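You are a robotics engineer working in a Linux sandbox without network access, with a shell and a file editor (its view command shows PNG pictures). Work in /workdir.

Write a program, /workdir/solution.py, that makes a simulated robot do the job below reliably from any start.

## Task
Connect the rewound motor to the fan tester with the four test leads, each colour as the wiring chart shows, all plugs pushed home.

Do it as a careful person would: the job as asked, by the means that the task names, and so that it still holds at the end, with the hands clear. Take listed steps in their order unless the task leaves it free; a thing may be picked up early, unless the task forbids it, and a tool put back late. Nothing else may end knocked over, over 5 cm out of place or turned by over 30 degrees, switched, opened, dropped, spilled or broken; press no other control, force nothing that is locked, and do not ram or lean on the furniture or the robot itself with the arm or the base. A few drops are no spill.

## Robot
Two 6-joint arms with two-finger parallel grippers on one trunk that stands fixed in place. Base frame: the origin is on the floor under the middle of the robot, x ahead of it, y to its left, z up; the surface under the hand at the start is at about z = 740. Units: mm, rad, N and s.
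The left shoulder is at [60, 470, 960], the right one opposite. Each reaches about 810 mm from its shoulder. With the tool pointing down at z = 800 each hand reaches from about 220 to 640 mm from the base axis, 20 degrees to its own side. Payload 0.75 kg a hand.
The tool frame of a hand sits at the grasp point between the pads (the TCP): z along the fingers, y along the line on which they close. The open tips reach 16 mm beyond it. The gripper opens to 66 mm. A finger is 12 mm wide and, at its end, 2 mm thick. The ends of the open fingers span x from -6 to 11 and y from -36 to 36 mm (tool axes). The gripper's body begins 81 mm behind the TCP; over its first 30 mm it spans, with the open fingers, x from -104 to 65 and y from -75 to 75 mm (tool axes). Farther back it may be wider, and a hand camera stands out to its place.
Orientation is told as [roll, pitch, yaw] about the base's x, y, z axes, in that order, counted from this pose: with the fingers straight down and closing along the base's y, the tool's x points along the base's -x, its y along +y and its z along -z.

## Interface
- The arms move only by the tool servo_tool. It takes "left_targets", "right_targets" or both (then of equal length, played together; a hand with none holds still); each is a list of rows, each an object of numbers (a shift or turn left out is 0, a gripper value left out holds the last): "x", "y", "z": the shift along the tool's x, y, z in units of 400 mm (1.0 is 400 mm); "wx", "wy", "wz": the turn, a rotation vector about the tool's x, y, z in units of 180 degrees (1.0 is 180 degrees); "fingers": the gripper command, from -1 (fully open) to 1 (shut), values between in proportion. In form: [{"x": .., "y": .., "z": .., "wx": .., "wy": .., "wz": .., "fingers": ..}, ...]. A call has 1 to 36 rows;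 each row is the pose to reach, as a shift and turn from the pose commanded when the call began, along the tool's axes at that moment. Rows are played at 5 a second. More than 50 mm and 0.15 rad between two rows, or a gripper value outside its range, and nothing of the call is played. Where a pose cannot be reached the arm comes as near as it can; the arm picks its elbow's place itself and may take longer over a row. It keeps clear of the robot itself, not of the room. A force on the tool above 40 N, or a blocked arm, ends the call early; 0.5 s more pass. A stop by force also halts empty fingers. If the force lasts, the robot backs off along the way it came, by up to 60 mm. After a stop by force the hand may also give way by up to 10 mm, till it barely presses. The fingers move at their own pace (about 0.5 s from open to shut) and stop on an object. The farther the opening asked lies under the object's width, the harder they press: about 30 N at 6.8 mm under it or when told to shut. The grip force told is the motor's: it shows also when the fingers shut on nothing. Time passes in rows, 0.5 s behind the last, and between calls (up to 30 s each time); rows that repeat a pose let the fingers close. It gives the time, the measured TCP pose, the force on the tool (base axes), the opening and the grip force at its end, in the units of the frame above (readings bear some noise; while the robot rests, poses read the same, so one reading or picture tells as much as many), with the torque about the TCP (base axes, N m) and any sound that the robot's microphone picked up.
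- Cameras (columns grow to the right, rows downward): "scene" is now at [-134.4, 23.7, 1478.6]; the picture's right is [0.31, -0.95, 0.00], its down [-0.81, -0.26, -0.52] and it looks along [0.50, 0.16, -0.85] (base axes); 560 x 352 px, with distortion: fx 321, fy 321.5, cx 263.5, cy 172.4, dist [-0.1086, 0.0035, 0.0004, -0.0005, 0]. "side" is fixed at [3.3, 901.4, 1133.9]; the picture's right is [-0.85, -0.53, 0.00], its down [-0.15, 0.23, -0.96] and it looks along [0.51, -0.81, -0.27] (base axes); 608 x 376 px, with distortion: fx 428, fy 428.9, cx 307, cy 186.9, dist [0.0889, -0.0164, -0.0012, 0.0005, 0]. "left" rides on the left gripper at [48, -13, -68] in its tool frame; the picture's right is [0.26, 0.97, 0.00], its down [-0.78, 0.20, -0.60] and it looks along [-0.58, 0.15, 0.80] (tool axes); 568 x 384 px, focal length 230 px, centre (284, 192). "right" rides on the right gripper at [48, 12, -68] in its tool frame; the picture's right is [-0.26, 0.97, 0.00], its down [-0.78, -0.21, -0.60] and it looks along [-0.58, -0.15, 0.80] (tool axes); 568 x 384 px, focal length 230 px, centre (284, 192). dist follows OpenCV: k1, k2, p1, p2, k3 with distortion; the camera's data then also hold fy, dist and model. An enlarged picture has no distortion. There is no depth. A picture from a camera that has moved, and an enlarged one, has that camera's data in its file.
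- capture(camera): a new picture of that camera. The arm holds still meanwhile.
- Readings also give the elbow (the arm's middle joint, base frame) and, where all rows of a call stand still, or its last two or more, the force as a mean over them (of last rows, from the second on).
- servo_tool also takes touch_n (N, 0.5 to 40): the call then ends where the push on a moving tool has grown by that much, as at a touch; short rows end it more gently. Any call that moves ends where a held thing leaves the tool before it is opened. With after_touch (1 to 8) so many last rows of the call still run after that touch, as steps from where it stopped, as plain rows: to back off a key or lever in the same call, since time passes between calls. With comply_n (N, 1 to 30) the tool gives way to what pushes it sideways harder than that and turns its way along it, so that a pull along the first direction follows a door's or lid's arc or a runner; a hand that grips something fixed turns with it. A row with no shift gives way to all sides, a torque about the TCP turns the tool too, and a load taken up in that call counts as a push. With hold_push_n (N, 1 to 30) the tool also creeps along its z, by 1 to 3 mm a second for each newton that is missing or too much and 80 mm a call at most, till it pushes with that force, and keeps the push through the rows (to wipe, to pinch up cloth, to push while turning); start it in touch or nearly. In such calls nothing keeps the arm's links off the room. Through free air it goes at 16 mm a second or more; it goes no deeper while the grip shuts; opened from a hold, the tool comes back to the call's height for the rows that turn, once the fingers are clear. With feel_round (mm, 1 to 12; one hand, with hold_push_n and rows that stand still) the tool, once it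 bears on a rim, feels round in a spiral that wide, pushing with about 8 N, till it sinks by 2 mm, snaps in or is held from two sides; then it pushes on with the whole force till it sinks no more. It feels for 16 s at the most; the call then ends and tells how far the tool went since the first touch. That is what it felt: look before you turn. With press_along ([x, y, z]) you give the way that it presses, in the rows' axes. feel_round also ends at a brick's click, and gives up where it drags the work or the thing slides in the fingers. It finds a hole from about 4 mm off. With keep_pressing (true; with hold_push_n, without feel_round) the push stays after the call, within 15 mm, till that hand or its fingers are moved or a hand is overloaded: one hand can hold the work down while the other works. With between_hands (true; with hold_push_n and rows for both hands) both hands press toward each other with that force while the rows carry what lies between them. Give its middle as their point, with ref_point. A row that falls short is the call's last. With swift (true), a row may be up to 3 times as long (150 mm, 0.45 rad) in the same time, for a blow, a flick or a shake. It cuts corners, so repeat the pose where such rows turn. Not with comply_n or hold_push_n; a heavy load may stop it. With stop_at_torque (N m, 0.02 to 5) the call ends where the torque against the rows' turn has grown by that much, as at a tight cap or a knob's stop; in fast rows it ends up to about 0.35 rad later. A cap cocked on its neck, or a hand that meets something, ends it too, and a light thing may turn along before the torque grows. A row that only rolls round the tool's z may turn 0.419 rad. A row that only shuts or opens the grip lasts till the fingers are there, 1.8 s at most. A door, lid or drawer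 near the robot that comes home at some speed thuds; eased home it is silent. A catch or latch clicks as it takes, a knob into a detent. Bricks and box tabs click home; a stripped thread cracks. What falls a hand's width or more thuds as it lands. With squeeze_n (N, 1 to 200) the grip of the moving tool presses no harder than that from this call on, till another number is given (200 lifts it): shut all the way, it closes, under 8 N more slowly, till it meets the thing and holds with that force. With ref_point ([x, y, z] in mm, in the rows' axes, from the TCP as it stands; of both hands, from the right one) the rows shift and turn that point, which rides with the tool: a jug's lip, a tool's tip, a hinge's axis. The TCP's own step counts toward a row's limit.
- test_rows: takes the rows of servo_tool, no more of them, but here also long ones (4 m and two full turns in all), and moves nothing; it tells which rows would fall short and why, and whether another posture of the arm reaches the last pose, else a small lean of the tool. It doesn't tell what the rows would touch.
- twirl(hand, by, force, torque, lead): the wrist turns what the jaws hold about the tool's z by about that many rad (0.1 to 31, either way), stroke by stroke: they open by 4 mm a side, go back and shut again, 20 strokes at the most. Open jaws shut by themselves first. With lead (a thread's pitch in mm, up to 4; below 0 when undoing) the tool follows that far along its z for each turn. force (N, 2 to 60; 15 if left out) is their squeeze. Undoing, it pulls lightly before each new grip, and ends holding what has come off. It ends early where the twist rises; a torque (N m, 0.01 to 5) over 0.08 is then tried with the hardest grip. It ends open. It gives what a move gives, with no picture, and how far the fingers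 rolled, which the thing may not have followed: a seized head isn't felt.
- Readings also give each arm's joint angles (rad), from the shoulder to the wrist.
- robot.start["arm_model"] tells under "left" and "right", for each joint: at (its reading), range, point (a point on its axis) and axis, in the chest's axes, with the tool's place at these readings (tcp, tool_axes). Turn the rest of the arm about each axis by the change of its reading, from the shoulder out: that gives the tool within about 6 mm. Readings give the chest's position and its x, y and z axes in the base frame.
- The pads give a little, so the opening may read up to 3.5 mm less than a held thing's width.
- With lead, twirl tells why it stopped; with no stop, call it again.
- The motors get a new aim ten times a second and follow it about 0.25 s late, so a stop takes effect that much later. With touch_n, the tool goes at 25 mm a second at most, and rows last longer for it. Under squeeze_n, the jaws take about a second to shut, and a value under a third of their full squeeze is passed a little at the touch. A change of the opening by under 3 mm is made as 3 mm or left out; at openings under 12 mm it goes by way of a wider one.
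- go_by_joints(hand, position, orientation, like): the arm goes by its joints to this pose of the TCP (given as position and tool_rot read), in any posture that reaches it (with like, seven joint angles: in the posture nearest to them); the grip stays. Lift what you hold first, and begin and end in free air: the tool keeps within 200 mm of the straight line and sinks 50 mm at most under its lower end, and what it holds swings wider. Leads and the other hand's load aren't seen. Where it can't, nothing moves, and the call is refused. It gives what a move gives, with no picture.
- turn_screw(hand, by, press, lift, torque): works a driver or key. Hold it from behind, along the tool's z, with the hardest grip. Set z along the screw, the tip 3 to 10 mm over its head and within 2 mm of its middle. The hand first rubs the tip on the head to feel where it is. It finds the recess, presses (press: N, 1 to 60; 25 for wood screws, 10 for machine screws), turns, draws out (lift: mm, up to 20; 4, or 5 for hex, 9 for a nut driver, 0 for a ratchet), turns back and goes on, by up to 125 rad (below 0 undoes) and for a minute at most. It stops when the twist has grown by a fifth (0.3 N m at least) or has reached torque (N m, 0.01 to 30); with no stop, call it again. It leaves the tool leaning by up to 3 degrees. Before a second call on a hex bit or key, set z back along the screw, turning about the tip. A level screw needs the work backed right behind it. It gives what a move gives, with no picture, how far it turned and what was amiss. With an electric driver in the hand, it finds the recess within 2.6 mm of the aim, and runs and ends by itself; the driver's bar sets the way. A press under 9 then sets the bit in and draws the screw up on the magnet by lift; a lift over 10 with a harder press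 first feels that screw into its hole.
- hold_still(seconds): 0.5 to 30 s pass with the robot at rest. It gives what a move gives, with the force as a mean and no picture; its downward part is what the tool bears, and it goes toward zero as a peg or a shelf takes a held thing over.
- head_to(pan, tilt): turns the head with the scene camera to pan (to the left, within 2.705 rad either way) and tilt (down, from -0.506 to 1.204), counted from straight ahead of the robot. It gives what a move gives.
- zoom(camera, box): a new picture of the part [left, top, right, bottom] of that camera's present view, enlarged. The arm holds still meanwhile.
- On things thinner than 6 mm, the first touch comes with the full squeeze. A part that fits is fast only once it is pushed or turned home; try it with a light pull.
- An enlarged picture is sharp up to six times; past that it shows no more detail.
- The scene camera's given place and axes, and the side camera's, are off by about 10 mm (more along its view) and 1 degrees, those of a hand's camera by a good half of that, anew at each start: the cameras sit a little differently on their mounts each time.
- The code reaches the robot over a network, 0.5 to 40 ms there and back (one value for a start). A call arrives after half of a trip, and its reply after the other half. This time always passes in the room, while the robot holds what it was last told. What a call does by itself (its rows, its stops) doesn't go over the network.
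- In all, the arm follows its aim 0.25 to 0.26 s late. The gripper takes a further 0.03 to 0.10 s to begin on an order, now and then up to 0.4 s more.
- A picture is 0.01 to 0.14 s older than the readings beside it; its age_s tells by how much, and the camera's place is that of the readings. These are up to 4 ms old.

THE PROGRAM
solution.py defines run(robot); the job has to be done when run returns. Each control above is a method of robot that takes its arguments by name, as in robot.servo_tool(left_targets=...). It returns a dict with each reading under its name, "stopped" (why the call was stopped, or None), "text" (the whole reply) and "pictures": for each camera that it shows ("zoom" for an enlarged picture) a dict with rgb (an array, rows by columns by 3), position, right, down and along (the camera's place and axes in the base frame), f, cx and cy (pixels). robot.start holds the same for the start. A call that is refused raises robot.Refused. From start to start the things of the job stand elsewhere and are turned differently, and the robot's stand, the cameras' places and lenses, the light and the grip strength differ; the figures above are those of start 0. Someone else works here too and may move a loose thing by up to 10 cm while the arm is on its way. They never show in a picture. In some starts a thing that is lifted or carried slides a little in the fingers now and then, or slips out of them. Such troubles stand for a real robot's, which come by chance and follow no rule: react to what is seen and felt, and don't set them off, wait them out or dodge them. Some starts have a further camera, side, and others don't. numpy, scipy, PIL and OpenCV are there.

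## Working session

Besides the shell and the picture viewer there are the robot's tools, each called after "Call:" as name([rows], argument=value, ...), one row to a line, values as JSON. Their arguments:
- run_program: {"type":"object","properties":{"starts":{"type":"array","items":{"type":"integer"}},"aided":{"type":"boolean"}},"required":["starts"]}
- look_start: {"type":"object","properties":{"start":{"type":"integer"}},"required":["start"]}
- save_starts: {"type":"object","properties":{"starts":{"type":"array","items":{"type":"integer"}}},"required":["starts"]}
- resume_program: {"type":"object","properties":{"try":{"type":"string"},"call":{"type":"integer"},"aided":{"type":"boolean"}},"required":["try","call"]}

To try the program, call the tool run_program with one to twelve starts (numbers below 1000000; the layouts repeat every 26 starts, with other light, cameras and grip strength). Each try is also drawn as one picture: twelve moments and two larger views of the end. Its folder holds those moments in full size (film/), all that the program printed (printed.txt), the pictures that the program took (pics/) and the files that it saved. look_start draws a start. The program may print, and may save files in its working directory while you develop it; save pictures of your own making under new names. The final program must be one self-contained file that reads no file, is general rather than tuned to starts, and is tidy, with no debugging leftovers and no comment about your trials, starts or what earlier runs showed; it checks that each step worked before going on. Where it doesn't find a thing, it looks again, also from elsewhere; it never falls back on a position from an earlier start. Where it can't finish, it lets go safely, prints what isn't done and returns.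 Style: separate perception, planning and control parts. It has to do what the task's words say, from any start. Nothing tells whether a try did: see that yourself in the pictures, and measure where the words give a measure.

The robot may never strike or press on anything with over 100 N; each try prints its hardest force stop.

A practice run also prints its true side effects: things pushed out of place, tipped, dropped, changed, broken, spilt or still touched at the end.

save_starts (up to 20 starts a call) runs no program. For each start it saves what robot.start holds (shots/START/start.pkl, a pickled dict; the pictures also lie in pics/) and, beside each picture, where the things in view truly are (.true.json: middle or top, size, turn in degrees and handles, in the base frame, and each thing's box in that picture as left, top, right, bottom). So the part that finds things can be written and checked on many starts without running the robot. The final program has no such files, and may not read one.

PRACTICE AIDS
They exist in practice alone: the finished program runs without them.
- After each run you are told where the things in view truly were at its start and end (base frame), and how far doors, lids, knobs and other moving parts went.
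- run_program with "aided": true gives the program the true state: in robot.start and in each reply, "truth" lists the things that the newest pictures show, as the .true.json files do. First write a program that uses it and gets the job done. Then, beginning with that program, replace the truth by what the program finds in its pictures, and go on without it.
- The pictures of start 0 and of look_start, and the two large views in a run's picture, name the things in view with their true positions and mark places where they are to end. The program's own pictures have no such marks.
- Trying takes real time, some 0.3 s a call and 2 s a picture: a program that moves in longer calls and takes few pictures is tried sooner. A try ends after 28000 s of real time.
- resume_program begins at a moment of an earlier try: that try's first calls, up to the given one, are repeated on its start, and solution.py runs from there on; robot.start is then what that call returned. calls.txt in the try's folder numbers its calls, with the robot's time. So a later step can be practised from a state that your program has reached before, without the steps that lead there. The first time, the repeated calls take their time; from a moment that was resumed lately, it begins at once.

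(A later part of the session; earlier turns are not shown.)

```bash
cd /workdir/dev; cat src/b_view.py src/c_plug.py src/d_panel.py
```

```text
# =================================================================================================
# Perception: pictures and outline fitting
# =================================================================================================

class View:
    """A picture with its camera's pose (x right, y down, z along the view)."""

    def __init__(self, picture, camera=None, tool=None, opening=None):
        self.rgb = np.asarray(picture["rgb"], np.float32)
        axes = np.stack([picture["right"], picture["down"], picture["along"]], 1)
        self.camera = camera or Pose(picture["position"], Rotation.from_matrix(axes).as_matrix())
        self.focal = np.array([picture["f"], picture.get("fy") or picture["f"]])
        self.centre = np.array([picture["cx"], picture["cy"]]) - 0.5
        self.bulge = 0.0 if picture.get("dist") is None else picture["dist"][0]
        self.size = np.array(self.rgb.shape[1::-1])
        self.tool = tool
        self.clear = np.ones(self.rgb.shape[:2], np.float32)
        if opening is not None:
            for sign in (1, -1):
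                self.hide(tool @ finger_corners(sign, opening, 72.0), 0.3)

    def project(self, points):
        local = self.camera.inverse @ points
        flat = local[..., :2] / np.maximum(local[..., 2:], 1.0)
        if self.bulge:
            flat = flat * (1 + self.bulge * np.minimum((flat ** 2).sum(-1, keepdims=True), 2.0))
        return flat * self.focal + self.centre

    def rays(self, pixels):
        flat = (np.asarray(pixels, float) - self.centre) / self.focal
        return np.concatenate([flat, np.ones_like(flat[..., :1])], -1) @ self.camera.axes.T

    def on_plane(self, pixels, plane, axis):
        """Where the pixels' rays meet the plane across this axis of a pose, in that pose's frame."""
        origin, rays = plane.inverse @ self.camera.position, self.rays(pixels) @ plane.axes
        return origin - rays * (origin[axis] / rays[..., axis:axis + 1])

    def scale_at(self, point):
        """Pixels to a millimetre at this point."""
        return self.focal[0] / max((self.camera.inverse @ point)[2], 1.0)

    def silhouette(self, points, margin=0.0):
        """Mask of the convex shape spanned by the points, grown by a margin in mm."""
        mask = np.zeros(self.clear.shape, np.uint8)
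        hull = np.round(cv2.convexHull(self.project(points).astype(np.float32)) * 8).astype(np.int32)
        cv2.fillConvexPoly(mask, hull, 1, shift=3)
        if margin:
            width = 2 * round(margin * self.scale_at(points.mean(0))) + 1
            cv2.polylines(mask, [hull], True, 1, min(width, 99), shift=3)
        return mask.astype(np.float32)

    def hide(self, points, margin):
        """Mark what the convex shape covers as not to be relied on."""
        self.clear *= 1 - self.silhouette(points, margin)

    def warp(self, image, points):
        """The image at a two-dimensional array of points; 0 outside the picture."""
        return sample(image, self.project(points))


def sample(image, pixels):
    """The image between its pixels, at an array of places of any shape; 0 outside."""
    places = np.asarray(pixels, np.float32).reshape(-1, 2)
    count = len(places)
    places = np.pad(places, ((0, -count % 512), (0, 0))).reshape(-1, 512, 2)
    if not count:
        return np.zeros(np.shape(pixels)[:-1] + image.shape[2:], np.float32)
    values = cv2.remap(image, np.clip(places, -1e4, 1e4), None, cv2.INTER_LINEAR)
    return values.reshape((-1,) + image.shape[2:])[:count].reshape(np.shape(pixels)[:-1] + image.shape[2:])


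def blurred(image, sigma):
    return cv2.GaussianBlur(image, (0, 0), sigma)


@dataclass
class Edges:
    """Points of a model's outline in one view; the image falls off along their normals."""
    view: View
    image: np.ndarray
    points: np.ndarray
    normals: np.ndarray
    least_step: float


def outline_normals(view, pose, points, tangents, outward):
    """Unit normals, in the picture, of an outline with these tangents and outward directions."""
    here = view.project(pose @ points)
    along = unit(view.project(pose @ (points + 0.01 * tangents)) - here)
    normals = along[:, ::-1] * (1, -1)
    side = ((view.project(pose @ (points + 0.01 * outward)) - here) * normals).sum(1)
    return normals * np.sign(side)[:, None]


def convex_outline(view, pose, cloud, spacing):
    """Evenly spread points of a convex shape's outline, with their normals in the picture."""
    pixels = view.project(pose @ cloud)
    order = cv2.convexHull(pixels.astype(np.float32), returnPoints=False)[:, 0]
    order = np.r_[order, order[0]]
    sides = np.diff(pixels[order], axis=0)
    run = np.r_[0, np.cumsum(np.linalg.norm(sides, axis=1))]
    at = np.arange(0, run[-1], max(spacing * view.scale_at(pose.position), 1.5))
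    points = np.stack([np.interp(at, run, cloud[order, axis]) for axis in range(3)], 1)
    normals = unit(sides[np.searchsorted(run, at, "right") - 1])[:, ::-1] * (1, -1)
    side = ((view.project(pose @ points) - pixels.mean(0)) * normals).sum(1)
    return points, normals * np.sign(side)[:, None]


def search_edges(edges, pose, reach):
    """For each outline point the sharpest fall of the image within reach (mm) along its normal.

    Returns the pixels found, whether each point can be seen, and whether it showed an edge.
    """
    view = edges.view
    half = max(2.5, reach * view.scale_at(pose @ edges.points.mean(0)))
    offsets = np.arange(-np.ceil(half) - 2, np.ceil(half) + 2.1, 0.5)
    start = view.project(pose @ edges.points)
    lines = start[:, None] + offsets[:, None] * edges.normals[:, None]
    across = edges.normals[:, None, ::-1] * (1, -1)
    profile = sum(sample(edges.image, lines + k * across) for k in (-1, 0, 1)) / 3
    usable = ndimage.minimum_filter1d(sample(view.clear, lines), 7, axis=1) > 0.9
    fall = -ndimage.gaussian_filter1d(profile, 1.8, axis=1, order=1, mode="nearest") * 6
    fall = np.where(usable, fall, 0.0)
    best = (fall * (1 - 0.3 * (offsets / half) ** 2))[:, 3:-3].argmax(1) + 3
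    rows = np.arange(len(best))
    before, peak, after = (fall[rows, best + k] for k in (-1, 0, 1))
    between = np.clip((before - after) / np.minimum(2 * (before - 2 * peak + after), -1e-9), -1, 1)
    found = start + (offsets[best] + 0.5 * between)[:, None] * edges.normals
    good = (peak > edges.least_step) & usable[rows, best - 1] & usable[rows, best + 1]
    return found, usable[:, len(offsets) // 2], good


@dataclass
class Fit:
    """A fitted pose, the share of the visible outline that agrees with it, and how much did."""
    pose: Pose
    share: float
    count: int


def fit_outline(outline, guess, spread, reaches, prior=None, tolerance=0.35):
    """Move a model till its outline lies on the pictures' edges.

    outline(pose) gives a list of Edges. spread is the doubt (mm, rad) in the prior pose along its
    own axes. The search narrows through the reaches (mm); tolerance (mm) is what counts as agreeing.
    """
    pose, prior, stiffness = guess, prior or guess, 1 / np.asarray(spread, float)
    visible, agreeing = 0, 0
    for reach in reaches:
        matches, visible = [], 0
        for edges in outline(pose):
            if len(edges.points):
                found, seen, good = search_edges(edges, pose, reach)
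                visible += (seen | good).sum()
                scale = edges.view.scale_at(pose @ edges.points.mean(0))
                matches.append((edges.view, edges.points[good], found[good], edges.normals[good] / scale))
        if sum(len(match[1]) for match in matches) < 6:
            return Fit(pose, 0.0, 0)

        def misses(trial):
            return np.concatenate([((view.project(trial @ points) - found) * normals).sum(1)
                                   for view, points, found, normals in matches])

        for narrowing in (1.0, 0.5, 0.25, 0.15):
            miss = misses(pose)
            slopes = np.stack([misses(pose.stepped(s)) - miss for s in np.eye(6) * 1e-4], 1) / 1e-4
            width = max(reach * narrowing, 0.4 * tolerance)
            weight = 1 / (1 + (miss / width) ** 2) / (width + tolerance)
            step = np.linalg.lstsq(np.r_[slopes * weight[:, None], np.diag(stiffness)],
                                   np.r_[-miss * weight, pose.step_to(prior) * stiffness], rcond=None)[0]
            pose = pose.stepped(step)
        agreeing = int((np.abs(misses(pose)) < tolerance).sum())
    return Fit(pose, agreeing / max(visible, 1), agreeing)


def calibrate_hand_camera(picture, tool, opening):
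    """The hand camera's true pose in the tool frame, from the outline of the open fingers."""
    view = View(picture)
    stated = tool.inverse @ view.camera
    darkness = -blurred(view.rgb.max(2), 0.7)
    points, tangents, outward = [], [], []
    for sign in (1, -1):
        corners = finger_corners(sign, opening, 1.0)
        for first, second, length, count, out in ((3, 7, 32, 14, (1, sign, 0)), (1, 5, 50, 14, (-1, 0, 0)),
                                                  (0, 1, 1, 6, (0, 0, 1))):
            run = (corners[second] - corners[first]) * length
            points += [corners[first] + run * part for part in np.linspace(0.12, 0.9, count)]
            tangents += [unit(run)] * count
            outward += [out] * count
    points, tangents, outward = np.array(points), np.array(tangents), np.array(outward, float)

    def outline(pose):
        return [Edges(view, darkness, points, outline_normals(view, pose, points, tangents, outward), 10.0)]

    fit = fit_outline(outline, tool, (6, 6, 6, 0.012, 0.012, 0.012), (12, 8, 4, 2, 1, 1), tolerance=0.2)
    return fit.pose.inverse @ tool @ stated, fit.share


# =================================================================================================
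# Perception: plugs
# =================================================================================================

# Weights of red, green and blue that make each plug stand out from wood, shadow and panels.
CONTRAST = {"black": (-2, 0, 1), "red": (1, -2, 0), "yellow": (0, 1, -2), "blue": (-1.3, 0, 1)}


def wood_colour(view):
    """The bench top's colour in this view, by which all other colours are judged."""
    rgb = view.rgb[::3, ::3][view.clear[::3, ::3] > 0] + 4
    warm, cool = np.log(rgb[:, 0] / rgb[:, 1]), np.log(rgb[:, 2] / rgb[:, 1])
    woody = (warm > 0.08) & (warm < 0.55) & (cool < -0.08) & (cool > -0.6) & (rgb[:, 1] > 45)
    return np.median(rgb[woody], 0) if woody.sum() > 200 else np.array([140.0, 108.0, 82.0])


def colour_mask(view, colour):
    """From 0 to 1: how surely each pixel shows a plug of this colour, or "wood"."""
    logs = np.log(blurred(view.rgb, 0.8) + 4) - np.log(wood_colour(view))
    red, blue, light = logs[..., 0] - logs[..., 1], logs[..., 2] - logs[..., 1], logs[..., 1]
    factors = {
        "red": [(red, 0.3, 0.6), (logs[..., 0], -0.9, -0.6)],
        "yellow": [(blue, -0.3, -0.6), (red, 0.45, 0.25), (light, -0.9, -0.6)],
        "blue": [(blue, 0.4, 0.65), (red, -0.25, -0.45)],
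        "black": [(blue - red, 0.05, 0.2), (light, -0.2, -0.55), (blue - red, 1.1, 0.8)],
        "wood": [(np.hypot(red, blue), 0.3, 0.2), (light, -1.1, -0.8)],
    }[colour]
    return (np.prod([ramp(*factor) for factor in factors], 0) * view.clear).astype(np.float32)


def plug_match(view, mask, places, headings):
    """How well a plug lying at each of the places with each of the headings explains the mask."""
    sight = places.mean(0) - view.camera.position
    smear = sight[:2] / abs(sight[2]) * BODY_WIDTH / 2
    body = grid(np.linspace(-13, 13, 7), (-5, 0, 5))
    sleeve, pin = grid((-19, -22, -25), (0,)), grid((22, 26), (0,))
    cord = grid((-34, -42), np.arange(-9, 10, 3))
    scores = np.empty((len(places), len(headings)))
    for index, heading in enumerate(headings):
        axes = turn("z", heading)[:, :2]
        ahead, aside = np.abs(smear @ axes[:2]) + (BODY_LENGTH / 2 + 2.5, BODY_WIDTH / 2 + 2.5)
        border = np.r_[grid(np.linspace(-12, 12, 5), (-aside, aside)), grid((ahead,), (-5, 5))]

        def seen(pattern):
            return view.warp(mask, places[:, None] + pattern @ axes.T)

        tail = seen(cord).reshape(len(places), 2, -1).max(2).mean(1)
        scores[:, index] = (seen(body).mean(1) - seen(border).mean(1)
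                            + 0.15 * (seen(sleeve).mean(1) + tail) - 0.1 * seen(pin).mean(1))
    return scores


def align_plug(view, mask, guess, reach, swing):
    """The level pose within a reach and a swing of a guess that best explains the mask: (score, pose)."""
    place, heading = guess.position, guess.heading
    for shifts, turns in ((np.arange(-reach, reach + 1, 3.0), np.arange(-swing, swing + 1, 12.0)),
                          (np.arange(-3, 3.1, 1.0), np.arange(-10, 11, 2.5))):
        near, headings = place + grid(shifts, shifts, (0,)), heading + turns * DEG
        scores = ndimage.uniform_filter1d(plug_match(view, mask, near, headings), 3, axis=1, mode="nearest")
        at, angle = np.unravel_index(scores.argmax(), scores.shape)
        place, heading = near[at], headings[angle]
    return scores.max(), level_pose(*place, wrapped(heading))


def find_plugs(view, colour, centre, extent):
    """Plugs of this colour on the bench within the extent about a centre, as (score, pose)."""
    mask, wood = colour_mask(view, colour), colour_mask(view, "wood")
    xs, ys = (np.arange(c - e, c + e, 1.5) for c, e in zip(centre, extent))
    places = grid(xs, ys, (PLUG_Z,)).reshape(len(xs), len(ys), 3)
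    top = view.warp(mask, places)
    blobs = (blurred(top, 3.0) - blurred(top, 10.0)) * (blurred(view.warp(wood, places), 12.0) > 0.2)
    peaks = np.argwhere((blobs == ndimage.maximum_filter(blobs, 17)) & (blobs > 0.3))
    plugs = []
    for peak in sorted(map(tuple, peaks), key=lambda at: -blobs[at])[:14]:
        score, pose = align_plug(view, mask, Pose(places[peak]), 9, 180)
        whole = view.warp(view.clear, pose @ grid((-22, 0, 18), (-7, 7), (0,))).min() > 0.9
        flanks = view.warp(wood, pose @ grid(np.arange(-15, 16, 5), (-22, -17, 17, 22), (0,)))
        if whole and flanks.mean() > 0.3:
            plugs.append((score, pose))
    return best_apart(plugs)


def best_apart(plugs, least_score=0.7):
    """The scored plugs that are good enough, best first, without repeats."""
    kept = []
    for score, pose in sorted(plugs, key=lambda plug: -plug[0]):
        if score > least_score and all(np.linalg.norm(pose.position - p.position) > 40 for _, p in kept):
            kept.append((score, pose))
    return kept


def fit_plug(view, colour, guess, spread, reaches):
    """Fit a plug's body and cable sleeve to a close view."""
    image = blurred(view.rgb @ np.float32(CONTRAST[colour]), 0.8)

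    def outline(pose):
        edges = []
        for part, others in ((PLUG_BODY, (PLUG_PIN, PLUG_SLEEVE, PLUG_CORD)), (PLUG_SLEEVE, (PLUG_BODY, PLUG_CORD))):
            points, normals = convex_outline(view, pose, part, 0.5)
            covered = sum(view.silhouette(pose @ other, 0.5) for other in others)
            free = sample(covered, view.project(pose @ points)) < 0.1
            edges.append(Edges(view, image, points[free], normals[free], 12.0))
        return edges

    return fit_outline(outline, guess, spread, reaches)


def best_fit(fits):
    """The best of the fits; those after a very good one are not worked out."""
    tried = []
    for fit in fits:
        tried.append(fit)
        if fit.share > 0.85 and fit.count > 45:
            break
    return max(tried, key=lambda fit: fit.count * fit.share)


def fit_lying_plug(view, colour, guess, spread):
    """Fit a plug that lies within about 15 mm of a guess."""
    _, aligned = align_plug(view, colour_mask(view, colour), guess, 15, 12)
    starts = [aligned, guess] + [aligned @ Pose(shift) for shift in grid((0, -5, 5), (0, -4, 4), (0,))[1:]]
    return best_fit(fit_plug(view, colour, start, spread, (4, 2, 1, 1)) for start in starts)


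def lies_reversed(view, colour, plug):
    """Whether a fitted plug's outline fits clearly better with its sleeve at the other end."""
    forward, backward = (fit_plug(view, colour, pose, (2, 2, 2, 0.02, 0.02, 0.02), (1, 1))
                         for pose in (plug, plug @ Pose(axes=turn("z", np.pi))))
    log("direction", forward.count, forward.share, backward.count, backward.share)  #DBG
    return backward.share > forward.share + 0.08 and backward.count > 1.1 * forward.count


def fit_held_plug(view, colour, held):
    """Fit the plug between the fingers, allowing for a slide. Poses are in the tool frame."""
    slides = [(0, 0, 0), (-5, 0, 0), (5, 0, 0), (0, -3, 0), (0, 3, 0), (0, 0, -0.2), (0, 0, 0.2), (10, 0, 0), (-10, 0, 0)]
    best = best_fit(fit_plug(view, colour, view.tool @ held.stepped((ahead, 0, up, 0, pitch, 0)),
                             (3, 0.3, 3, 0.005, 0.04, 0.005), (2.5, 1.5, 1, 1)) for ahead, up, pitch in slides)
    return Fit(view.tool.inverse @ best.pose, best.share, best.count)


def hide_plug(view, pose):
    for part in (PLUG_BODY, PLUG_PIN, PLUG_SLEEVE):
        view.hide(pose @ part, 0.5)

# =================================================================================================
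# Perception: socket panels
# =================================================================================================

@dataclass
class Panel:
    """An instrument's socket panel: its pose, its print, and the colours plugged in, by socket.

    proud holds the sockets whose plugs have not snapped home yet.
    """
    name: str
    pose: Pose
    pattern: np.ndarray
    words: np.ndarray
    plugs: dict = field(default_factory=dict)
    proud: set = field(default_factory=set)


def facing(face, socket, roll, gap, above=0.0):
    """The pose of a plug that points at a socket with its tip this gap before a panel's face."""
    return face @ Pose((-PIN_TIP - gap, SOCKET_Y[socket], above), turn("x", roll))


def hide_standing_plugs(view, face, sockets):
    for socket in sockets:
        view.hide(face @ grid((-44, 0), SOCKET_Y[socket] + np.array((-8, 8)), (-8, 8)), 0.5)


def shows_plug(view, face, socket, colour):
    """Whether a plug of this colour stands in the socket."""
    top = facing(face, socket, 0.0, -PIN_LENGTH) @ grid(np.arange(-12, 13, 3), (-3, 0, 3), (BODY_WIDTH / 2,))
    log("inspect", colour, view.warp(colour_mask(view, colour), top).mean())  #DBG
    return view.warp(colour_mask(view, colour), top).mean() > 0.3


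def circle(radius, count):
    """Points of a circle on a panel's face, about its origin."""
    angle = np.linspace(0, 2 * np.pi, count, endpoint=False)
    return radius * np.stack([0 * angle, np.cos(angle), np.sin(angle)], 1)


def find_socket_rows(view, centre, extent):
    """Rows of four sockets (dark holes amid even, light rings) near a place, as (score, pose)."""
    light = np.log(blurred(view.rgb[..., 0], 0.7) + 4)
    xs, ys = (np.arange(c - e, c + e, 1.0) for c, e in zip(centre, extent))
    places = grid(xs, ys, (SOCKET_Z,)).reshape(len(xs), len(ys), 3)
    ring = np.stack([view.warp(light, places + point) for point in circle(6.5, 10)])
    holes = np.clip(2 * ring.min(0) - ring.max(0) - view.warp(light, places), 0, 0.5)
    holes = ndimage.maximum_filter(holes * (view.warp(view.clear, places) > 0.9), 3)
    headings = np.arange(-50, 50.1, 1.0) * DEG
    scores = np.zeros((len(headings),) + holes.shape, np.float32)
    for score, heading in zip(scores, headings):
        for y in SOCKET_Y:
            shift = np.array([[1, 0, -y * np.cos(heading)], [0, 1, y * np.sin(heading)]])
            score += cv2.warpAffine(holes, shift, holes.shape[::-1]) / 2
    scores, rows = ndimage.uniform_filter(scores, 3), []
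    for _ in range(2):
        angle, i, j = np.unravel_index(scores.argmax(), scores.shape)
        rows.append((scores[angle, i, j], level_pose(*places[i, j], headings[angle])))
        scores[:, np.linalg.norm(places - places[i, j], axis=2) < 170] = 0
    return best_apart(rows, 0.8)


def face_points(ys, zs):
    """Points of a panel's face as the rows and columns of a picture taken from the front."""
    return np.stack(np.broadcast_arrays(0.0, ys[None, ::-1], zs[::-1, None]), -1)


def face_pattern(view, pose, margin=(0, 0)):
    """The print about the sockets, 1 mm a pixel and freed of shading, and where it can be seen."""
    aside, up = margin
    pixels = view.project(pose @ face_points(np.arange(-95.0 - aside, 96 + aside), np.arange(-15.0 - up, 33 + up)))
    seen = (sample(view.clear, pixels) > 0.9).astype(np.float32)
    light = np.sqrt(sample(view.rgb[..., 0], pixels)) * seen
    fine, coarse = (blurred(light, sigma) / (blurred(seen, sigma) + 1e-3) for sigma in (1.2, 5.0))
    return (fine - coarse) * seen, seen


def match_face(view, panel, guess, reach):
    """Where a panel's print shows within reach (aside, up) of a guess: (correlation, pose)."""
    pattern, weight = panel.pattern.copy(), np.ones_like(panel.pattern)
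    for socket in panel.plugs:
        column = int(95 - SOCKET_Y[socket])
        pattern[22:, column - 16:column + 17] = weight[22:, column - 16:column + 17] = 0

    def best_at(depth, roll):
        pose = guess.shifted(depth * (guess.position - view.camera.position)) @ Pose(axes=turn("x", roll * DEG))
        image, seen = face_pattern(view, pose, reach)
        product, shown, power = (cv2.matchTemplate(first, second, cv2.TM_CCORR) for first, second in (
            (image, pattern), (seen, pattern ** 2), (image ** 2, weight)))
        scores = product / np.sqrt(np.maximum(shown, 0.5 * (pattern ** 2).sum()) * np.maximum(power, 1.0))
        row, column = np.unravel_index(scores.argmax(), scores.shape)
        return scores.max(), pose @ Pose((0, reach[0] - column, reach[1] - row)), depth, roll

    best = (0.0, guess, 0.0, 0.0)
    for depths, rolls in ((np.arange(-0.15, 0.16, 0.05), np.arange(-12, 13, 4)), ((-0.02, 0, 0.02), (-1.5, 0, 1.5))):
        best = max((best_at(*trial) for trial in grid(depths, rolls) + best[2:]), key=lambda match: match[0])
    return best[:2]


def fit_sockets(views, guess, spread, reaches, prior=None):
    """Fit a panel's pose to its rings and holes, in views taken from one camera pose."""
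    lights = [blurred(view.rgb[..., 0], 0.7) for view in views]

    def outline(pose):
        edges = []
        for radius, count, sign, step in ((RING_RADIUS, 48, 1, 5.0), (HOLE_RADIUS, 20, -1, 20.0)):
            outward = np.tile(circle(1.0, count), (4, 1))
            points = radius * outward + np.repeat(grid((0,), SOCKET_Y, (0,)), count, 0)
            for view, light in zip(views, lights):
                normals = outline_normals(view, pose, points, np.cross((1, 0, 0), outward), outward)
                edges.append(Edges(view, sign * light, points, normals, step))
        return edges

    return fit_outline(outline, guess, spread, reaches, prior)


def stood_on_bench(view, face):
    """The upright pose, at the sockets' known height, that shows them where this pose does."""
    ends = view.on_plane(view.project(face @ grid((0,), SOCKET_Y[::3], (0,))), Pose((0, 0, SOCKET_Z)), 2)
    across = ends[0] - ends[1]
    return level_pose(*ends.mean(0)[:2], SOCKET_Z, np.arctan2(-across[0], across[1]))


def fit_upright(view, guess):
    """Fit the pose of a panel that stands on the bench to a view from afar."""
    return stood_on_bench(view, fit_sockets([view], guess, (3, 3, 0.3, 0.003, 0.003, 0.05), (2, 1, 1)).pose)


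def describe_panel(view, face):
    """The panel at this pose. The motor's is dark and the tester's light."""
    ring, ground = (np.median(view.warp(view.rgb[..., 1], face @ circle(radius, 12) + face.axes[:, 1] * 23))
                    for radius in (6.5, 15.0))
    name = "motor" if ground < 0.5 * ring else "tester"
    return Panel(name, face, face_pattern(view, face)[0], socket_words(view, face))
```

View /workdir/start0/pics/000_scene.png

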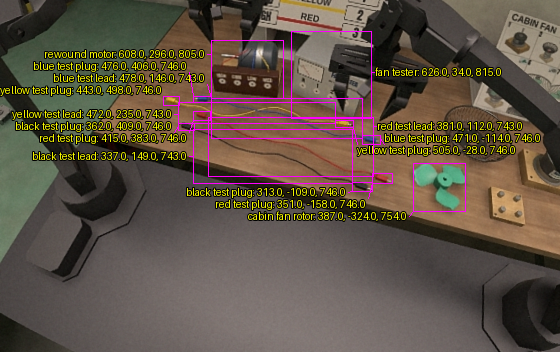

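```bash
cd /workdir; ls; ls tries 2>/dev/null | tail -20; cd dev; cat src/h_kin.py; cat ehead.py; cat e9.py; cat summ.py; cat mont.py; cat ed.py; python3 summ.py 033
```

```text
dev
pics
runs
shots
solution.py
start0

# =================================================================================================
# Planning: the arms' kinematics
# =================================================================================================

SHOULDERS = {"left": np.array([60.0, 470.0, 960.0]), "right": np.array([60.0, -470.0, 960.0])}
UPPER_ARM, FOREARM, HAND_LENGTH = 305.8, 300.0, 200.0
JOINT_SLACK = np.array([0.008, 0.028, 0.02, 0.022, 0.012, 0.03])
JOINT_STIFFNESS = np.array([60e3, 250e3, 270e3, 25e3, 70e3, 10e3])


def joint_angles(side, pose):
    """Waist, upper arm's lean, elbow, forearm roll, wrist bend and wrist roll for a tool pose.

    Where the wrist lies out of reach, the arm is told as stretched toward it.
    """
    x, y, z = pose.position - HAND_LENGTH * pose.axes[:, 2] - SHOULDERS[side]
    span, waist, slope = np.linalg.norm((x, y, z)), np.arctan2(y, x), np.arctan2(np.hypot(x, y), z)
    raised, dropped = (np.arccos(np.clip((a * a + span * span - b * b) / (2 * a * span), -1, 1))
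                       for a, b in ((UPPER_ARM, FOREARM), (FOREARM, UPPER_ARM)))
    hand = turn("zy", waist, slope + dropped).T @ pose.axes
    return np.array([waist, slope - raised, raised + dropped, np.arctan2(hand[1, 2], hand[0, 2]),
                     np.arccos(np.clip(hand[2, 2], -1, 1)), np.arctan2(hand[2, 1], -hand[2, 0])])


def arm_frames(side, joints):
    """The poses of elbow, wrist and tool at these joint angles."""
    waist, lean, elbow, *hand = joints
    upper = Pose(SHOULDERS[side], turn("zy", waist, lean)) @ Pose((0, 0, UPPER_ARM), turn("y", elbow))
    wrist = upper @ Pose((0, 0, FOREARM), turn("zyz", *hand))
    return upper, wrist, wrist @ Pose((0, 0, HAND_LENGTH))


def jacobian(side, pose):
    """How the tool's position and its turn about the base's axes change with each joint."""
    joints = joint_angles(side, pose)
    here = arm_frames(side, joints)[2]
    steps = np.array([here.step_to(arm_frames(side, joints + nudge)[2]) for nudge in np.eye(6) * 1e-5]) / 1e-5
    return np.r_[here.axes @ steps.T[:3], here.axes @ steps.T[3:]]

def things(r):
    t=r['truth']; return t['things'] if isinstance(t,dict) else t
class Bare(Arm):
    def __init__(s,robot,side):
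        s.robot,s.side,s.twist=Listener(robot),side,Pose(); s.read(robot.start)
    def read(s,r): Arm.read(s,r); s.reply=r
class Exp:
    def __init__(s,robot,side,col,head,inst,depth):
        s.robot,s.col,s.inst=robot,col,inst; s.a=a=Bare(robot,side); s.A=turn('z',head*DEG); s.n=s.A[:,0]; s.p0=a.pose; s.d0=depth
        s.pt=a.pose.inverse@(a.pose@(0,0,13)+29*s.n)
    def off(s): return (s.a.pose@s.pt-s.p0@s.pt)@s.A+(s.d0,0,0)
    def show(s,tag):
        a=s.a; _print(tag,s.off(),Rotation.from_matrix(a.pose.axes@s.p0.axes.T).as_rotvec()@s.A/DEG,'F',np.round(a.force@s.A),a.robot.snaps,(a.reply['stopped'] or '')[30:60])
    def tr(s):
        T=things(s.robot.capture(camera='scene'))+things(s.robot.capture(camera=s.a.side))
        _print({(*t['centre'],t['yaw'] if t['name']==s.inst else t['tilt']) for t in T if t['name']==s.inst or t['name']==s.col+' test plug' and t['centre'][2]>770})
def thrust(push,steps,**opt):
    arm=push.arm; pivot=Pose(push.start@push.point); poses=[]; here=joint_angles(arm.side,arm.reading); rows=[]
    for force,travel in steps:
        place=push.start.shifted(travel*push.direction)
        wrench=force*np.r_[push.direction,np.cross(arm.reading.axes@push.point,push.direction)]
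        aim=joint_angles(arm.side,place)+jacobian(arm.side,arm.reading).T@wrench/JOINT_STIFFNESS
        st=arm.reading.step_to(arm_frames(arm.side,here+wrapped(aim-push.aim))[2]); _print('   row',st[:3],st[3:]/DEG)
        rows.append(dict(zip(("x","y","z","wx","wy","wz"),(st/np.repeat((400,np.pi),3)).tolist())))
    push.aim=aim; r=arm.robot.servo_tool(**{arm.side+'_targets':rows},**opt); arm.read(r); return r['stopped']
class Again:
    """A robot whose start holds fresh pictures, for resumed tries."""
    def __init__(s,robot):
        s.robot=robot; r=dict(robot.hold_still(seconds=0.5)); r['pictures']={c:robot.capture(camera=c)['pictures'][c] for c in ('left','right')}; s.start=r
    def __getattr__(s,n): return getattr(s.robot,n)
def run(robot):
    job=Job(Again(robot)); a=job.arms['left']; a.calibrate()
    job.panels={'motor':Panel('motor',level_pose(555.1,303.9,788.5,9.87*DEG),None,None,{3:'yellow',0:'red'}),'tester':Panel('tester',level_pose(587.2,63.7,788.5,-12.18*DEG),None,None)}
    p=job.panels['motor']; plug=facing(p.pose,0,0,-10)
    _print(risk('left',[pinch_tool(plug,75)],job.boxes),joint_angles('left',pinch_tool(plug,0)))
    job.travel(a,pinch_tool(plug,95),opening=66)
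    try: _print(pinch_home(a,'red',plug))
    except Setback as s: _print(s)
    job.park(a)
import sys,re,glob
for d in sorted(sum((glob.glob(f'/workdir/runs/{a}*') for a in sys.argv[1:]),[]),key=lambda d:(d.split('_start')[0],int(d.split('start')[-1]))):
    print('==',d.split('/')[-1]); row=[]; ent=[]
    for l in open(d+'/log.txt'):
        n=[float(x) for x in re.findall(r'-?\d+\.?\d*',l)]
        if l.startswith('CHOICE'):
            if row: print(' ',*row)
            w=l.split(); row=[w[1][:3]+'/'+w[2][0], (w[4][1]+' t%.0f r%.0f s%.0f'%tuple(n[1:4])+(' TOW' if 'True' in l else '') if 'inf' not in l else 'inf'),'@'+w[-1]]
        if l.startswith('RESEAT'): print(' ',*row); row=[l.strip()]
        if l.startswith('astride'): row.append('a%.0f'%n[2])
        if l.startswith('insertion'): row.append('i%.0f'%n[-1] if n else 'iNone')
        if l.startswith('held'): held='z%.0f p%.0f'%(n[8],n[10])
        if l.startswith('lookout'): row.append(held)
        if l.startswith('  tip'): last=n
        if l.startswith('  edge'): ent.append(1)
        if l.startswith('entered'): row.append('e%d(%.1f %.1f)>(%.1f %.1f %.1f)'%(len(ent),last[1],last[2],*n[:3])); ent=[]
        if l.startswith('PUSH'): row.append(('SNAP' if n[1] else 'NO')+' F%.0f L%.0f d%.0f'%tuple(n[2:5]))
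        if l.startswith('PINCH'): row.append(l.strip())
        if l.startswith('   stopped'): row.append('[STOP '+l.split(':')[2][1:34]+' '+l.split()[-1]+']')
        if l.startswith('   heard') and 'snap' not in l: row.append('['+l.strip()+']')
        if l.startswith('PRINT'): row.append('<<'+l[6:90].strip()+'>>')
    print(' ',*row)
import sys, cv2, numpy as np, glob, os
def mont(files,out,cols=3,size=(568,384),flip=False):
    ims=[]
    for f in files:
        im=cv2.imread(f) if isinstance(f,str) else f
        if flip: im=im[::-1,::-1].copy()
        s=min(size[0]/im.shape[1],size[1]/im.shape[0])
        if abs(s-1)>0.03 or s<1: im=cv2.resize(im,(int(im.shape[1]*s),int(im.shape[0]*s)),interpolation=cv2.INTER_AREA)
        c=np.zeros((size[1],size[0],3),np.uint8); c[:im.shape[0],:im.shape[1]]=im[:size[1],:size[0]]
        if isinstance(f,str): cv2.putText(c,os.path.basename(f)[:-4],(3,size[1]-6),0,0.5,(0,255,255),1)
        ims.append(c)
    while len(ims)%cols: ims.append(np.zeros_like(ims[0]))
    cv2.imwrite(out,np.vstack([np.hstack(ims[i:i+cols]) for i in range(0,len(ims),cols)]))
if __name__=='__main__':
    run=sys.argv[1]; nums=sys.argv[2].split(',')
    d=glob.glob(f'/workdir/runs/{run}*')[0]
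    files=[]
    for n in nums: files+=sorted(glob.glob(f'{d}/pics/{int(n):03d}_*.png'))
    cols=int(sys.argv[3]) if len(sys.argv)>3 else 3
    sc=float(sys.argv[4]) if len(sys.argv)>4 else 1
    mont(files,'/workdir/dev/v/m.png',cols,(int(568*sc),int(384*sc)))
def sub(f,a,b):
    s=open(f).read(); assert s.count(a)==1,(f,a,s.count(a)); open(f,'w').write(s.replace(a,b))
def between(f,a,b,new):
    s=open(f).read(); i=s.index(a); j=s.index(b,i) if b else len(s); open(f,'w').write(s[:i]+new+s[j:])
== 033_start0
  yel/m l t20 r0 s0 @19 a1 i0 z0 p-1 e4(0.0 -0.7)>(8.3 -0.8 -0.4) SNAP F10 L330 d14
  yel/t l t25 r20 s15 @68 a2 <<Setback: the yellow plug is held by too little of it.>>
  yel/t l t25 r0 s0 @96 a-1 <<Setback: the fingers did not close on the yellow plug alone.>>
  yel/t l t30 r0 s0 @118 <<Setback: the yellow plug is not where it was seen.>>
  yel/t l t15 r0 s0 TOW @128 <<Setback: the yellow plug is not where it was seen.>>
  blu/m l t20 r-20 s0 @139 a1 i0 z-3 p0 e4(-0.5 0.8)>(5.7 -1.0 -0.2) SNAP F18 L284 d13
  blu/t l t25 r35 s-15 @192 a2 <<Setback: the fingers did not close on the blue plug alone.>>
  blu/t l t20 r40 s-15 @216 a8 a1 <<Setback: the fingers did not close on the blue plug alone.>>
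  blu/t r t20 r25 s15 @246 a1 <<Setback: the blue plug does not sit well in the fingers.>>
  blu/t l t25 r0 s0 @273 a0 i-5 z1 p6 e2(-0.1 0.0)>(8.2 0.0 -0.5) SNAP F11 L279 d14
  red/t l t30 r15 s0 @318 a1 i-20 z-3 p11 e5(-0.1 -0.6)>(8.1 -0.8 -0.1) SNAP F14 L370 d15
  red/m l t20 r0 s0 @372 a1 i0 z1 p-1 e2(-0.4 0.4)>(6.1 -0.7 -0.9) NO F16 L194 d24
  RESEAT red motor call 421 PINCH 30.40 0 [7.5 6.  5.8] [STOP the force on the tool passed its  442] <<Setback: the red plug still stands proud of the motor.>>
  RESEAT red motor call 449 PINCH 65.60 0 [-5.1  8.6 15.2] <<Setback: the red plug still stands proud of the motor.>> <<Not done: the black lead is not plugged into the motor.>> <<Not done: the black lead is not plugged into the tester.>> <<Not done: the yellow lead is not plugged into the tester.>> <<Not done: the red lead is not plugged into the motor.>>
== 033_start1
  blu/m l t20 r-10 s0 @20 a0 i-5 z-0 p2 e3(0.7 0.2)>(7.8 -0.4 -0.3) SNAP F11 L405 d13
  blu/t r t25 r15 s0 @72 a2 i0 z-3 p7 e3(-0.4 -0.4)>(7.3 -0.0 -0.4) SNAP F14 L454 d14
  red/t r t25 r5 s0 @121 a1 i0 z-1 p5 e6(-0.3 -0.2)>(8.0 -0.1 -0.1) SNAP F12 L368 d14
  red/m l t20 r-5 s0 @174 a1 i0 z1 p0 e4(-0.3 -0.3)>(8.1 -0.6 -1.0) SNAP F11 L315 d14
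  bla/t l t25 r10 s0 @224 a0 i0 z1 p4 e3(0.2 0.7)>(3.2 -0.4 -0.9) NO F16 L435 d17 NO F11 L425 d16 SNAP F11 L421 d16
  bla/m l t20 r0 s0 @291 a3 i0 z-1 p0 e4(0.1 0.6)>(6.9 -0.1 -0.5) SNAP F16 L357 d14
  yel/t r t25 r-10 s0 @341 a0 i0 z-0 p6 e8(0.3 0.6)>(6.2 -0.4 -0.3) SNAP F17 L437 d16
  yel/m l t25 r-5 s0 @400 a2 i-20 z-1 p4 e4(0.7 0.6)>(6.7 -1.1 0.5) SNAP F10 L448 d12 <<All eight plugs are home, as the wiring chart shows.>>
== 033_start2
  blu/m l t20 r-15 s-15 @18 a7 a1 i0 z-3 p0 e2(-0.0 0.2)>(7.6 -0.3 0.8) SNAP F16 L252 d14
  blu/t r t25 r25 s15 @78 a2 i5 z-5 p7 e2(-0.3 -0.5)>(7.2 0.2 0.7) SNAP F14 L459 d14
  bla/t l t25 r0 s0 @127 a5 a0 i0 z0 p4 e3(0.5 0.1)>(8.4 0.5 -0.4) SNAP F10 L444 d15
  bla/m l t20 r0 s0 @185 a1 i0 z-1 p0 e2(-0.7 -0.5)>(8.6 0.1 -0.0) SNAP F12 L205 d15
  red/m l t20 r0 s0 @233 a1 i5 z-0 p1 e2(-0.6 -0.2)>(8.3 0.1 0.3) SNAP F8 L161 d13
  red/t r t25 r0 s0 @280 a2 i0 z-0 p7 e4(0.3 -0.6)>(7.9 -0.1 0.9) SNAP F11 L368 d14
  yel/m l t20 r10 s0 @330 a5 a2 i0 z-2 p1 e2(0.2 -0.4)>(9.1 0.6 -0.1) SNAP F11 L295 d16
  yel/t r t25 r0 s0 @386 a2 i0 z-0 p7 e6(-0.0 -0.1)>(8.0 -0.2 0.5) SNAP F14 L412 d15 <<All eight plugs are home, as the wiring chart shows.>>
== 033_start3
  bla/t l t30 r25 s0 @19 [STOP the force on the tool passed its  24] <<Setback: the left arm was stopped: stopped in row 7 (left hand): the force on the to>>
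  bla/t l t25 r30 s0 @30 [STOP the force on the tool passed its  37] <<Setback: the left arm was stopped: stopped in row 2 (left hand): the force on the to>>
  bla/t r t0 r-30 s180 TOW @44 a-1 <<Setback: the fingers did not close on the black plug alone.>>
  bla/m l t20 r0 s0 @68 a2 i0 z-0 p3 e3(0.5 -0.5)>(8.2 0.1 -0.3) SNAP F17 L336 d19
  blu/t r t25 r10 s0 @122 a-0 i10 z-0 p4 e2(0.4 -0.4)>(8.0 0.6 -0.1) SNAP F11 L501 d13
  blu/m l t20 r-20 s-15 @171 a2 <<Setback: the blue plug is held by too little of it.>>
  blu/m l t20 r5 s0 @198 a-2 i0 z4 p10 e2(0.4 -0.5)>(7.0 0.4 0.2) SNAP F16 L365 d13
  red/t r t25 r0 s0 @246 a2 i0 z-1 p5 e1(0.6 -0.1)>(6.8 0.4 -0.2) SNAP F12 L409 d13
  red/m l t20 r0 s0 @294 a3 i0 z-1 p1 e4(0.5 -0.0)>(8.0 -0.3 -0.2) SNAP F14 L279 d15
  yel/m l t20 r0 s0 @346 a3 i0 z-0 p2 e2(0.5 0.1)>(7.3 0.1 0.1) SNAP F12 L411 d13
  yel/t r t25 r-5 s0 @392 a2 i5 z-1 p4 e8(0.2 1.0)>(6.0 0.2 -0.3) SNAP F16 L454 d15 <<Setback: no loose plug was found within reach.>> <<Setback: no loose plug was found within reach.>> <<Setback: no loose plug was found within reach.>> <<Setback: no loose plug was found within reach.>> <<Setback: no loose plug was found within reach.>> <<Not done: the black lead is not plugged into the tester.>>
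== 033_start4
  blu/m l t20 r-15 s-15 @19 a0 i0 z-1 p-1 e3(-0.5 0.2)>(7.6 0.1 0.3) SNAP F11 L289 d12
  blu/t r t35 r30 s15 @67 a2 <<Setback: the fingers did not close on the blue plug alone.>>
  blu/t r t30 r30 s15 @89 a2 <<Setback: the blue plug does not sit well in the fingers.>>
  blu/t l t25 r0 s0 @117 a1 i0 z2 p15 e4(0.4 -0.6)>(7.9 0.0 1.5) SNAP F11 L368 d15
  red/m l t20 r0 s0 @166 a6 a2 i0 z-1 p1 e2(0.4 -0.4)>(7.4 0.8 -0.6) NO F16 L213 d20
  RESEAT red motor call 223 PINCH 31.50 0 [10.4  6.5  3.5] <<Setback: the red plug still stands proud of the motor.>>
  RESEAT red motor call 250 PINCH 31.50 0 [10.5  6.5  7.6] <<Setback: the red plug still stands proud of the motor.>>
  RESEAT red motor call 277 PINCH 31.20 0 [8.7 5.1 5.8] <<Setback: the red plug still stands proud of the motor.>>
  red/t l t30 r5 s0 @306 a2 i-15 z-2 p12 e8(0.6 0.1)>(8.5 0.1 1.0) SNAP F11 L458 d15
  bla/m l t20 r-5 s0 @362 a0 i0 z-0 p1 <<Setback: the motor's sockets are out of sight.>>
  bla/m l t20 r0 s0 @400 a4 i0 z-2 p1 e3(-0.3 0.1)>(6.5 1.0 -0.2) NO F14 L375 d17
  bla/t l t30 r5 s0 @453 a8 a3 a8 a2 <<Setback: the fingers did not get astride the black plug.>>
  bla/t l t25 r20 s-15 @504 a2 a1 a7 a4 i0 z-6 p6 e2(0.3 -0.1)>(8.6 0.2 0.4) SNAP F11 L315 d15
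  yel/m l t20 r0 s0 @579 a2 i-5 z-0 p1 <<Setback: the motor's sockets are out of sight.>>
  yel/m l t20 r-10 s0 @615 a3 a3 i5 z0 p11 e7(0.6 -0.5)>(7.8 -0.1 1.0) SNAP F11 L460 d14 <<Setback: no loose plug was found within reach.>> <<Not done: the yellow lead is not plugged into the tester.>> <<Not done: the red lead is not plugged into the motor.>>
== 033_start5
  blu/t r t25 r20 s0 @19 a2 i0 z-3 p6 e2(-0.8 -0.3)>(8.1 0.3 -0.4) SNAP F11 L382 d15
  blu/m l t20 r0 s0 @67 a2 i0 z0 p-2 e3(-0.2 0.3)>(8.0 -0.2 0.2) SNAP F12 L331 d14
  red/t r t25 r0 s0 @117 a6 a2 a1 i0 z-1 p4 e9(-0.3 -0.3)>(6.0 0.1 -0.5) NO F17 L293 d23 <<Setback: the red plug does not sit well in the fingers.>>
  RESEAT red tester call 200 z0 p4 NO F17 L231 d20 SNAP F11 L224 d17
  red/m l t20 r0 s0 @242 a4 a6 a4 a1 i0 z0 p-1 e4(-0.2 -0.2)>(6.8 -0.5 -0.4) NO F16 L243 d25
  RESEAT red motor call 324 PINCH 31.30 0 [8.6 7.5 9. ] [STOP the force on the tool passed its  345] <<Setback: the red plug still stands proud of the motor.>>
  RESEAT red motor call 352 PINCH 65.50 0 [-3.1 13.  12.6] <<Setback: the red plug still stands proud of the motor.>>
  RESEAT red motor call 380 PINCH 65.50 0 [-10.4  17.3  18.5] <<Setback: the red plug still stands proud of the motor.>>
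  bla/t r t25 r0 s0 @408 a2 i0 z-1 p5 e4(-0.4 -0.9)>(6.8 0.3 -0.3) SNAP F14 L330 d16
  yel/m l t20 r0 s0 @461 a4 i-10 z-0 p-2 e6(-0.4 -0.4)>(6.1 -1.1 -0.0) [STOP the arm was blocked; the commande 507] NO F16 L519 d23 NO F14 L524 d18 NO F14 L527 d17
  RESEAT yellow motor call 535 z-2 p-0 <<Setback: the yellow plug does not sit well in the fingers.>>
  RESEAT yellow motor call 559 z-0 p10 [STOP the arm was blocked; the commande 580] NO F14 L533 d16 NO F14 L536 d21 NO F14 L537 d18 <<Setback: the yellow plug still stands proud of the motor.>>
  RESEAT yellow motor call 609 z4 p2 SNAP F12 L344 d14
  bla/m l t20 r0 s0 @642 a4 i0 z-1 p-1 e6(-0.2 -0.4)>(7.1 -0.3 0.1) NO F14 L443 d26 <<Setback: the motor's sockets are out of sight.>>
  RESEAT black motor call 700 z-1 p-1 SNAP F14 L399 d27
  yel/t r t25 r-10 s0 @745 a1 i0 z-1 p4 e2(-0.3 -0.2)>(7.7 0.6 -0.2) SNAP F12 L237 d15
  RESEAT red motor call 794 PINCH 30.90 0 [6.3 6.4 5.2] <<Setback: the red plug still stands proud of the motor.>>
  RESEAT red motor call 822 PINCH 31.30 0 [ 3.  12.2  9.5] <<Setback: the red plug still stands proud of the motor.>> <<Not done: the red lead is not plugged into the motor.>>
```

```bash
cd /workdir/dev; cat e8.py; ls /workdir/runs | tail -30; grep -n "press\|PUSH\|slack" /workdir/runs/033_start0/log.txt | tail -45
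```

```text
def run(robot):
    job=Job(robot); job.get_ready(); job.find_panels()
    p=job.panels['motor'].pose; a=job.arms['left']
    job.head.look(p@grid((-20,150),(-120,120),(-50,90)))
    for pos,tilt,yaw in (((-30,0,190),0,0),((-20,70,170),20,0),((30,130,150),10,-70),((40,200,110),30,-90)):
        g=p@Pose(pos,turn('zy',yaw*DEG,-tilt*DEG)@TOOL_DOWN)
        _print(risk('left',[g],job.boxes))
        job.travel(a,g); a.look(); a.look(p@grid((-20,150),(-110,110),(-50,90)))
    job.park(a)
011_start3
012_start3
013_start3
014_start3
015_start3
016_start3
017_start1
018_start1
019_start1
020_start1
021_start1
022_start1
023_start1
024_start0
024_start1
024_start3
025_start0
026_start0
027_start0
028_start0
029_start1
030_start0
031_start0
032_start0
033_start0
033_start1
033_start2
033_start3
033_start4
033_start5
50:  press 5.00 [ 9.6 -0.8 -0.8] [-12.9   7.4   2.4]
51:  press 6.50 [10.1 -0.8 -0.5] [-17.6   7.    1.2]
52:  press 8.00 [11.6 -1.1 -0.5] [-16.    6.4   1.5]
54:  press 9.50 [13.5 -1.2 -0.4] [-16.6   4.8   0.6]
55:PUSH motor 3 left snap 1 F 9.50 lever 330.34 tip [13.5 -1.2 -0.4]
56:  slack [13.9 -0.9 -0.4] [-2.1  2.1  3.4]
170:  press 5.00 [ 5.9 -0.9 -0.2] [-11.    3.8   1.8]
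171:  press 6.50 [ 6.8 -1.  -0.1] [-12.    2.5   0.4]
172:  press 8.00 [ 7.5 -1.2 -0.4] [-12.1   0.7   0.8]
173:  press 9.50 [ 8.1 -1.4 -0.5] [-13.1   0.1   0.9]
174:  press 11.00 [ 8.4 -1.3 -0.5] [-21.9   6.    1.1]
175:  press 12.50 [ 8.6 -1.4 -0.4] [-20.1   3.2   2.4]
176:  press 14.00 [ 9.2 -1.3 -0.3] [-20.    0.9  -0.5]
177:  press 15.50 [ 9.4 -1.4 -0.4] [-23.7   3.5   0.7]
178:  press 17.00 [10.8 -1.5  0. ] [-24.2   1.4  -2.3]
180:  press 18.50 [12.9 -1.5  0.1] [-28.5   5.8  -1.7]
181:PUSH motor 2 left snap 1 F 18.50 lever 284.25 tip [12.9 -1.5  0.1]
182:  slack [12.9 -1.1  0.1] [-4.6  3.6 -0.1]
298:  press 5.00 [ 8.7 -0.1 -0.5] [-17.8   4.8   3.9]
299:  press 6.50 [10.  -0.2 -0.5] [-18.3   4.8   5.1]
300:  press 8.00 [10.9 -0.2 -0.5] [-28.4   9.    6.3]
301:  press 9.50 [12.5 -0.3 -0.5] [-26.2   7.1   3.4]
303:  press 11.00 [14.3 -0.3 -0.4] [-13.7  -0.3   2.1]
304:PUSH tester 1 left snap 1 F 11.00 lever 279.17 tip [14.3 -0.3 -0.4]
305:  slack [14.3 -0.1 -0.2] [-13.7   7.    3.2]
354:  press 5.00 [ 9.  -0.8 -0.3] [-17.1   7.4   1.6]
355:  press 6.50 [ 9.8 -0.9 -0.3] [-19.7   6.9   1.8]
356:  press 8.00 [10.5 -1.  -0.3] [-20.6   8.2   2.2]
357:  press 9.50 [10.9 -1.1 -0.3] [-20.9   4.6   2.1]
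358:  press 11.00 [11.9 -1.1 -0.3] [-20.8   3.8   1.6]
359:  press 12.50 [13.4 -1.3 -0.2] [-22.3   5.8  -0. ]
361:  press 14.00 [15.2 -1.4 -0.3] [-28.8   8.6   1. ]
362:PUSH tester 3 left snap 1 F 14.00 lever 370.50 tip [15.2 -1.4 -0.3]
363:  slack [15.3 -0.8 -0.1] [-5.4  3.1  0.7]
405:  press 5.00 [ 6.2 -0.7 -0.9] [-12.7   4.2   1.5]
406:  press 6.50 [ 7.1 -0.8 -0.7] [-10.9   2.1   1.4]
407:  press 8.00 [ 8.5 -0.9 -0.8] [-15.6   2.9   0.2]
408:  press 9.50 [ 8.9 -0.9 -0.9] [-14.1   1.6  -0.5]
409:  press 11.00 [ 9.5 -1.1 -0.9] [-16.4   0.2  -1. ]
410:  press 12.50 [10.  -1.2 -1. ] [-23.2   4.7  -1.2]
411:  press 14.00 [16.5  3.9 -0.1] [-12.3   1.2  -6.9]
412:  press 15.50 [23.7  8.6  0.2] [-12.6   2.5  -6.2]
413:PUSH motor 0 left snap 0 F 15.50 lever 194.32 tip [23.7  8.6  0.2]
414:  slack [25.8 10.5 -0.1] [-10.6   8.4   1.7]
```

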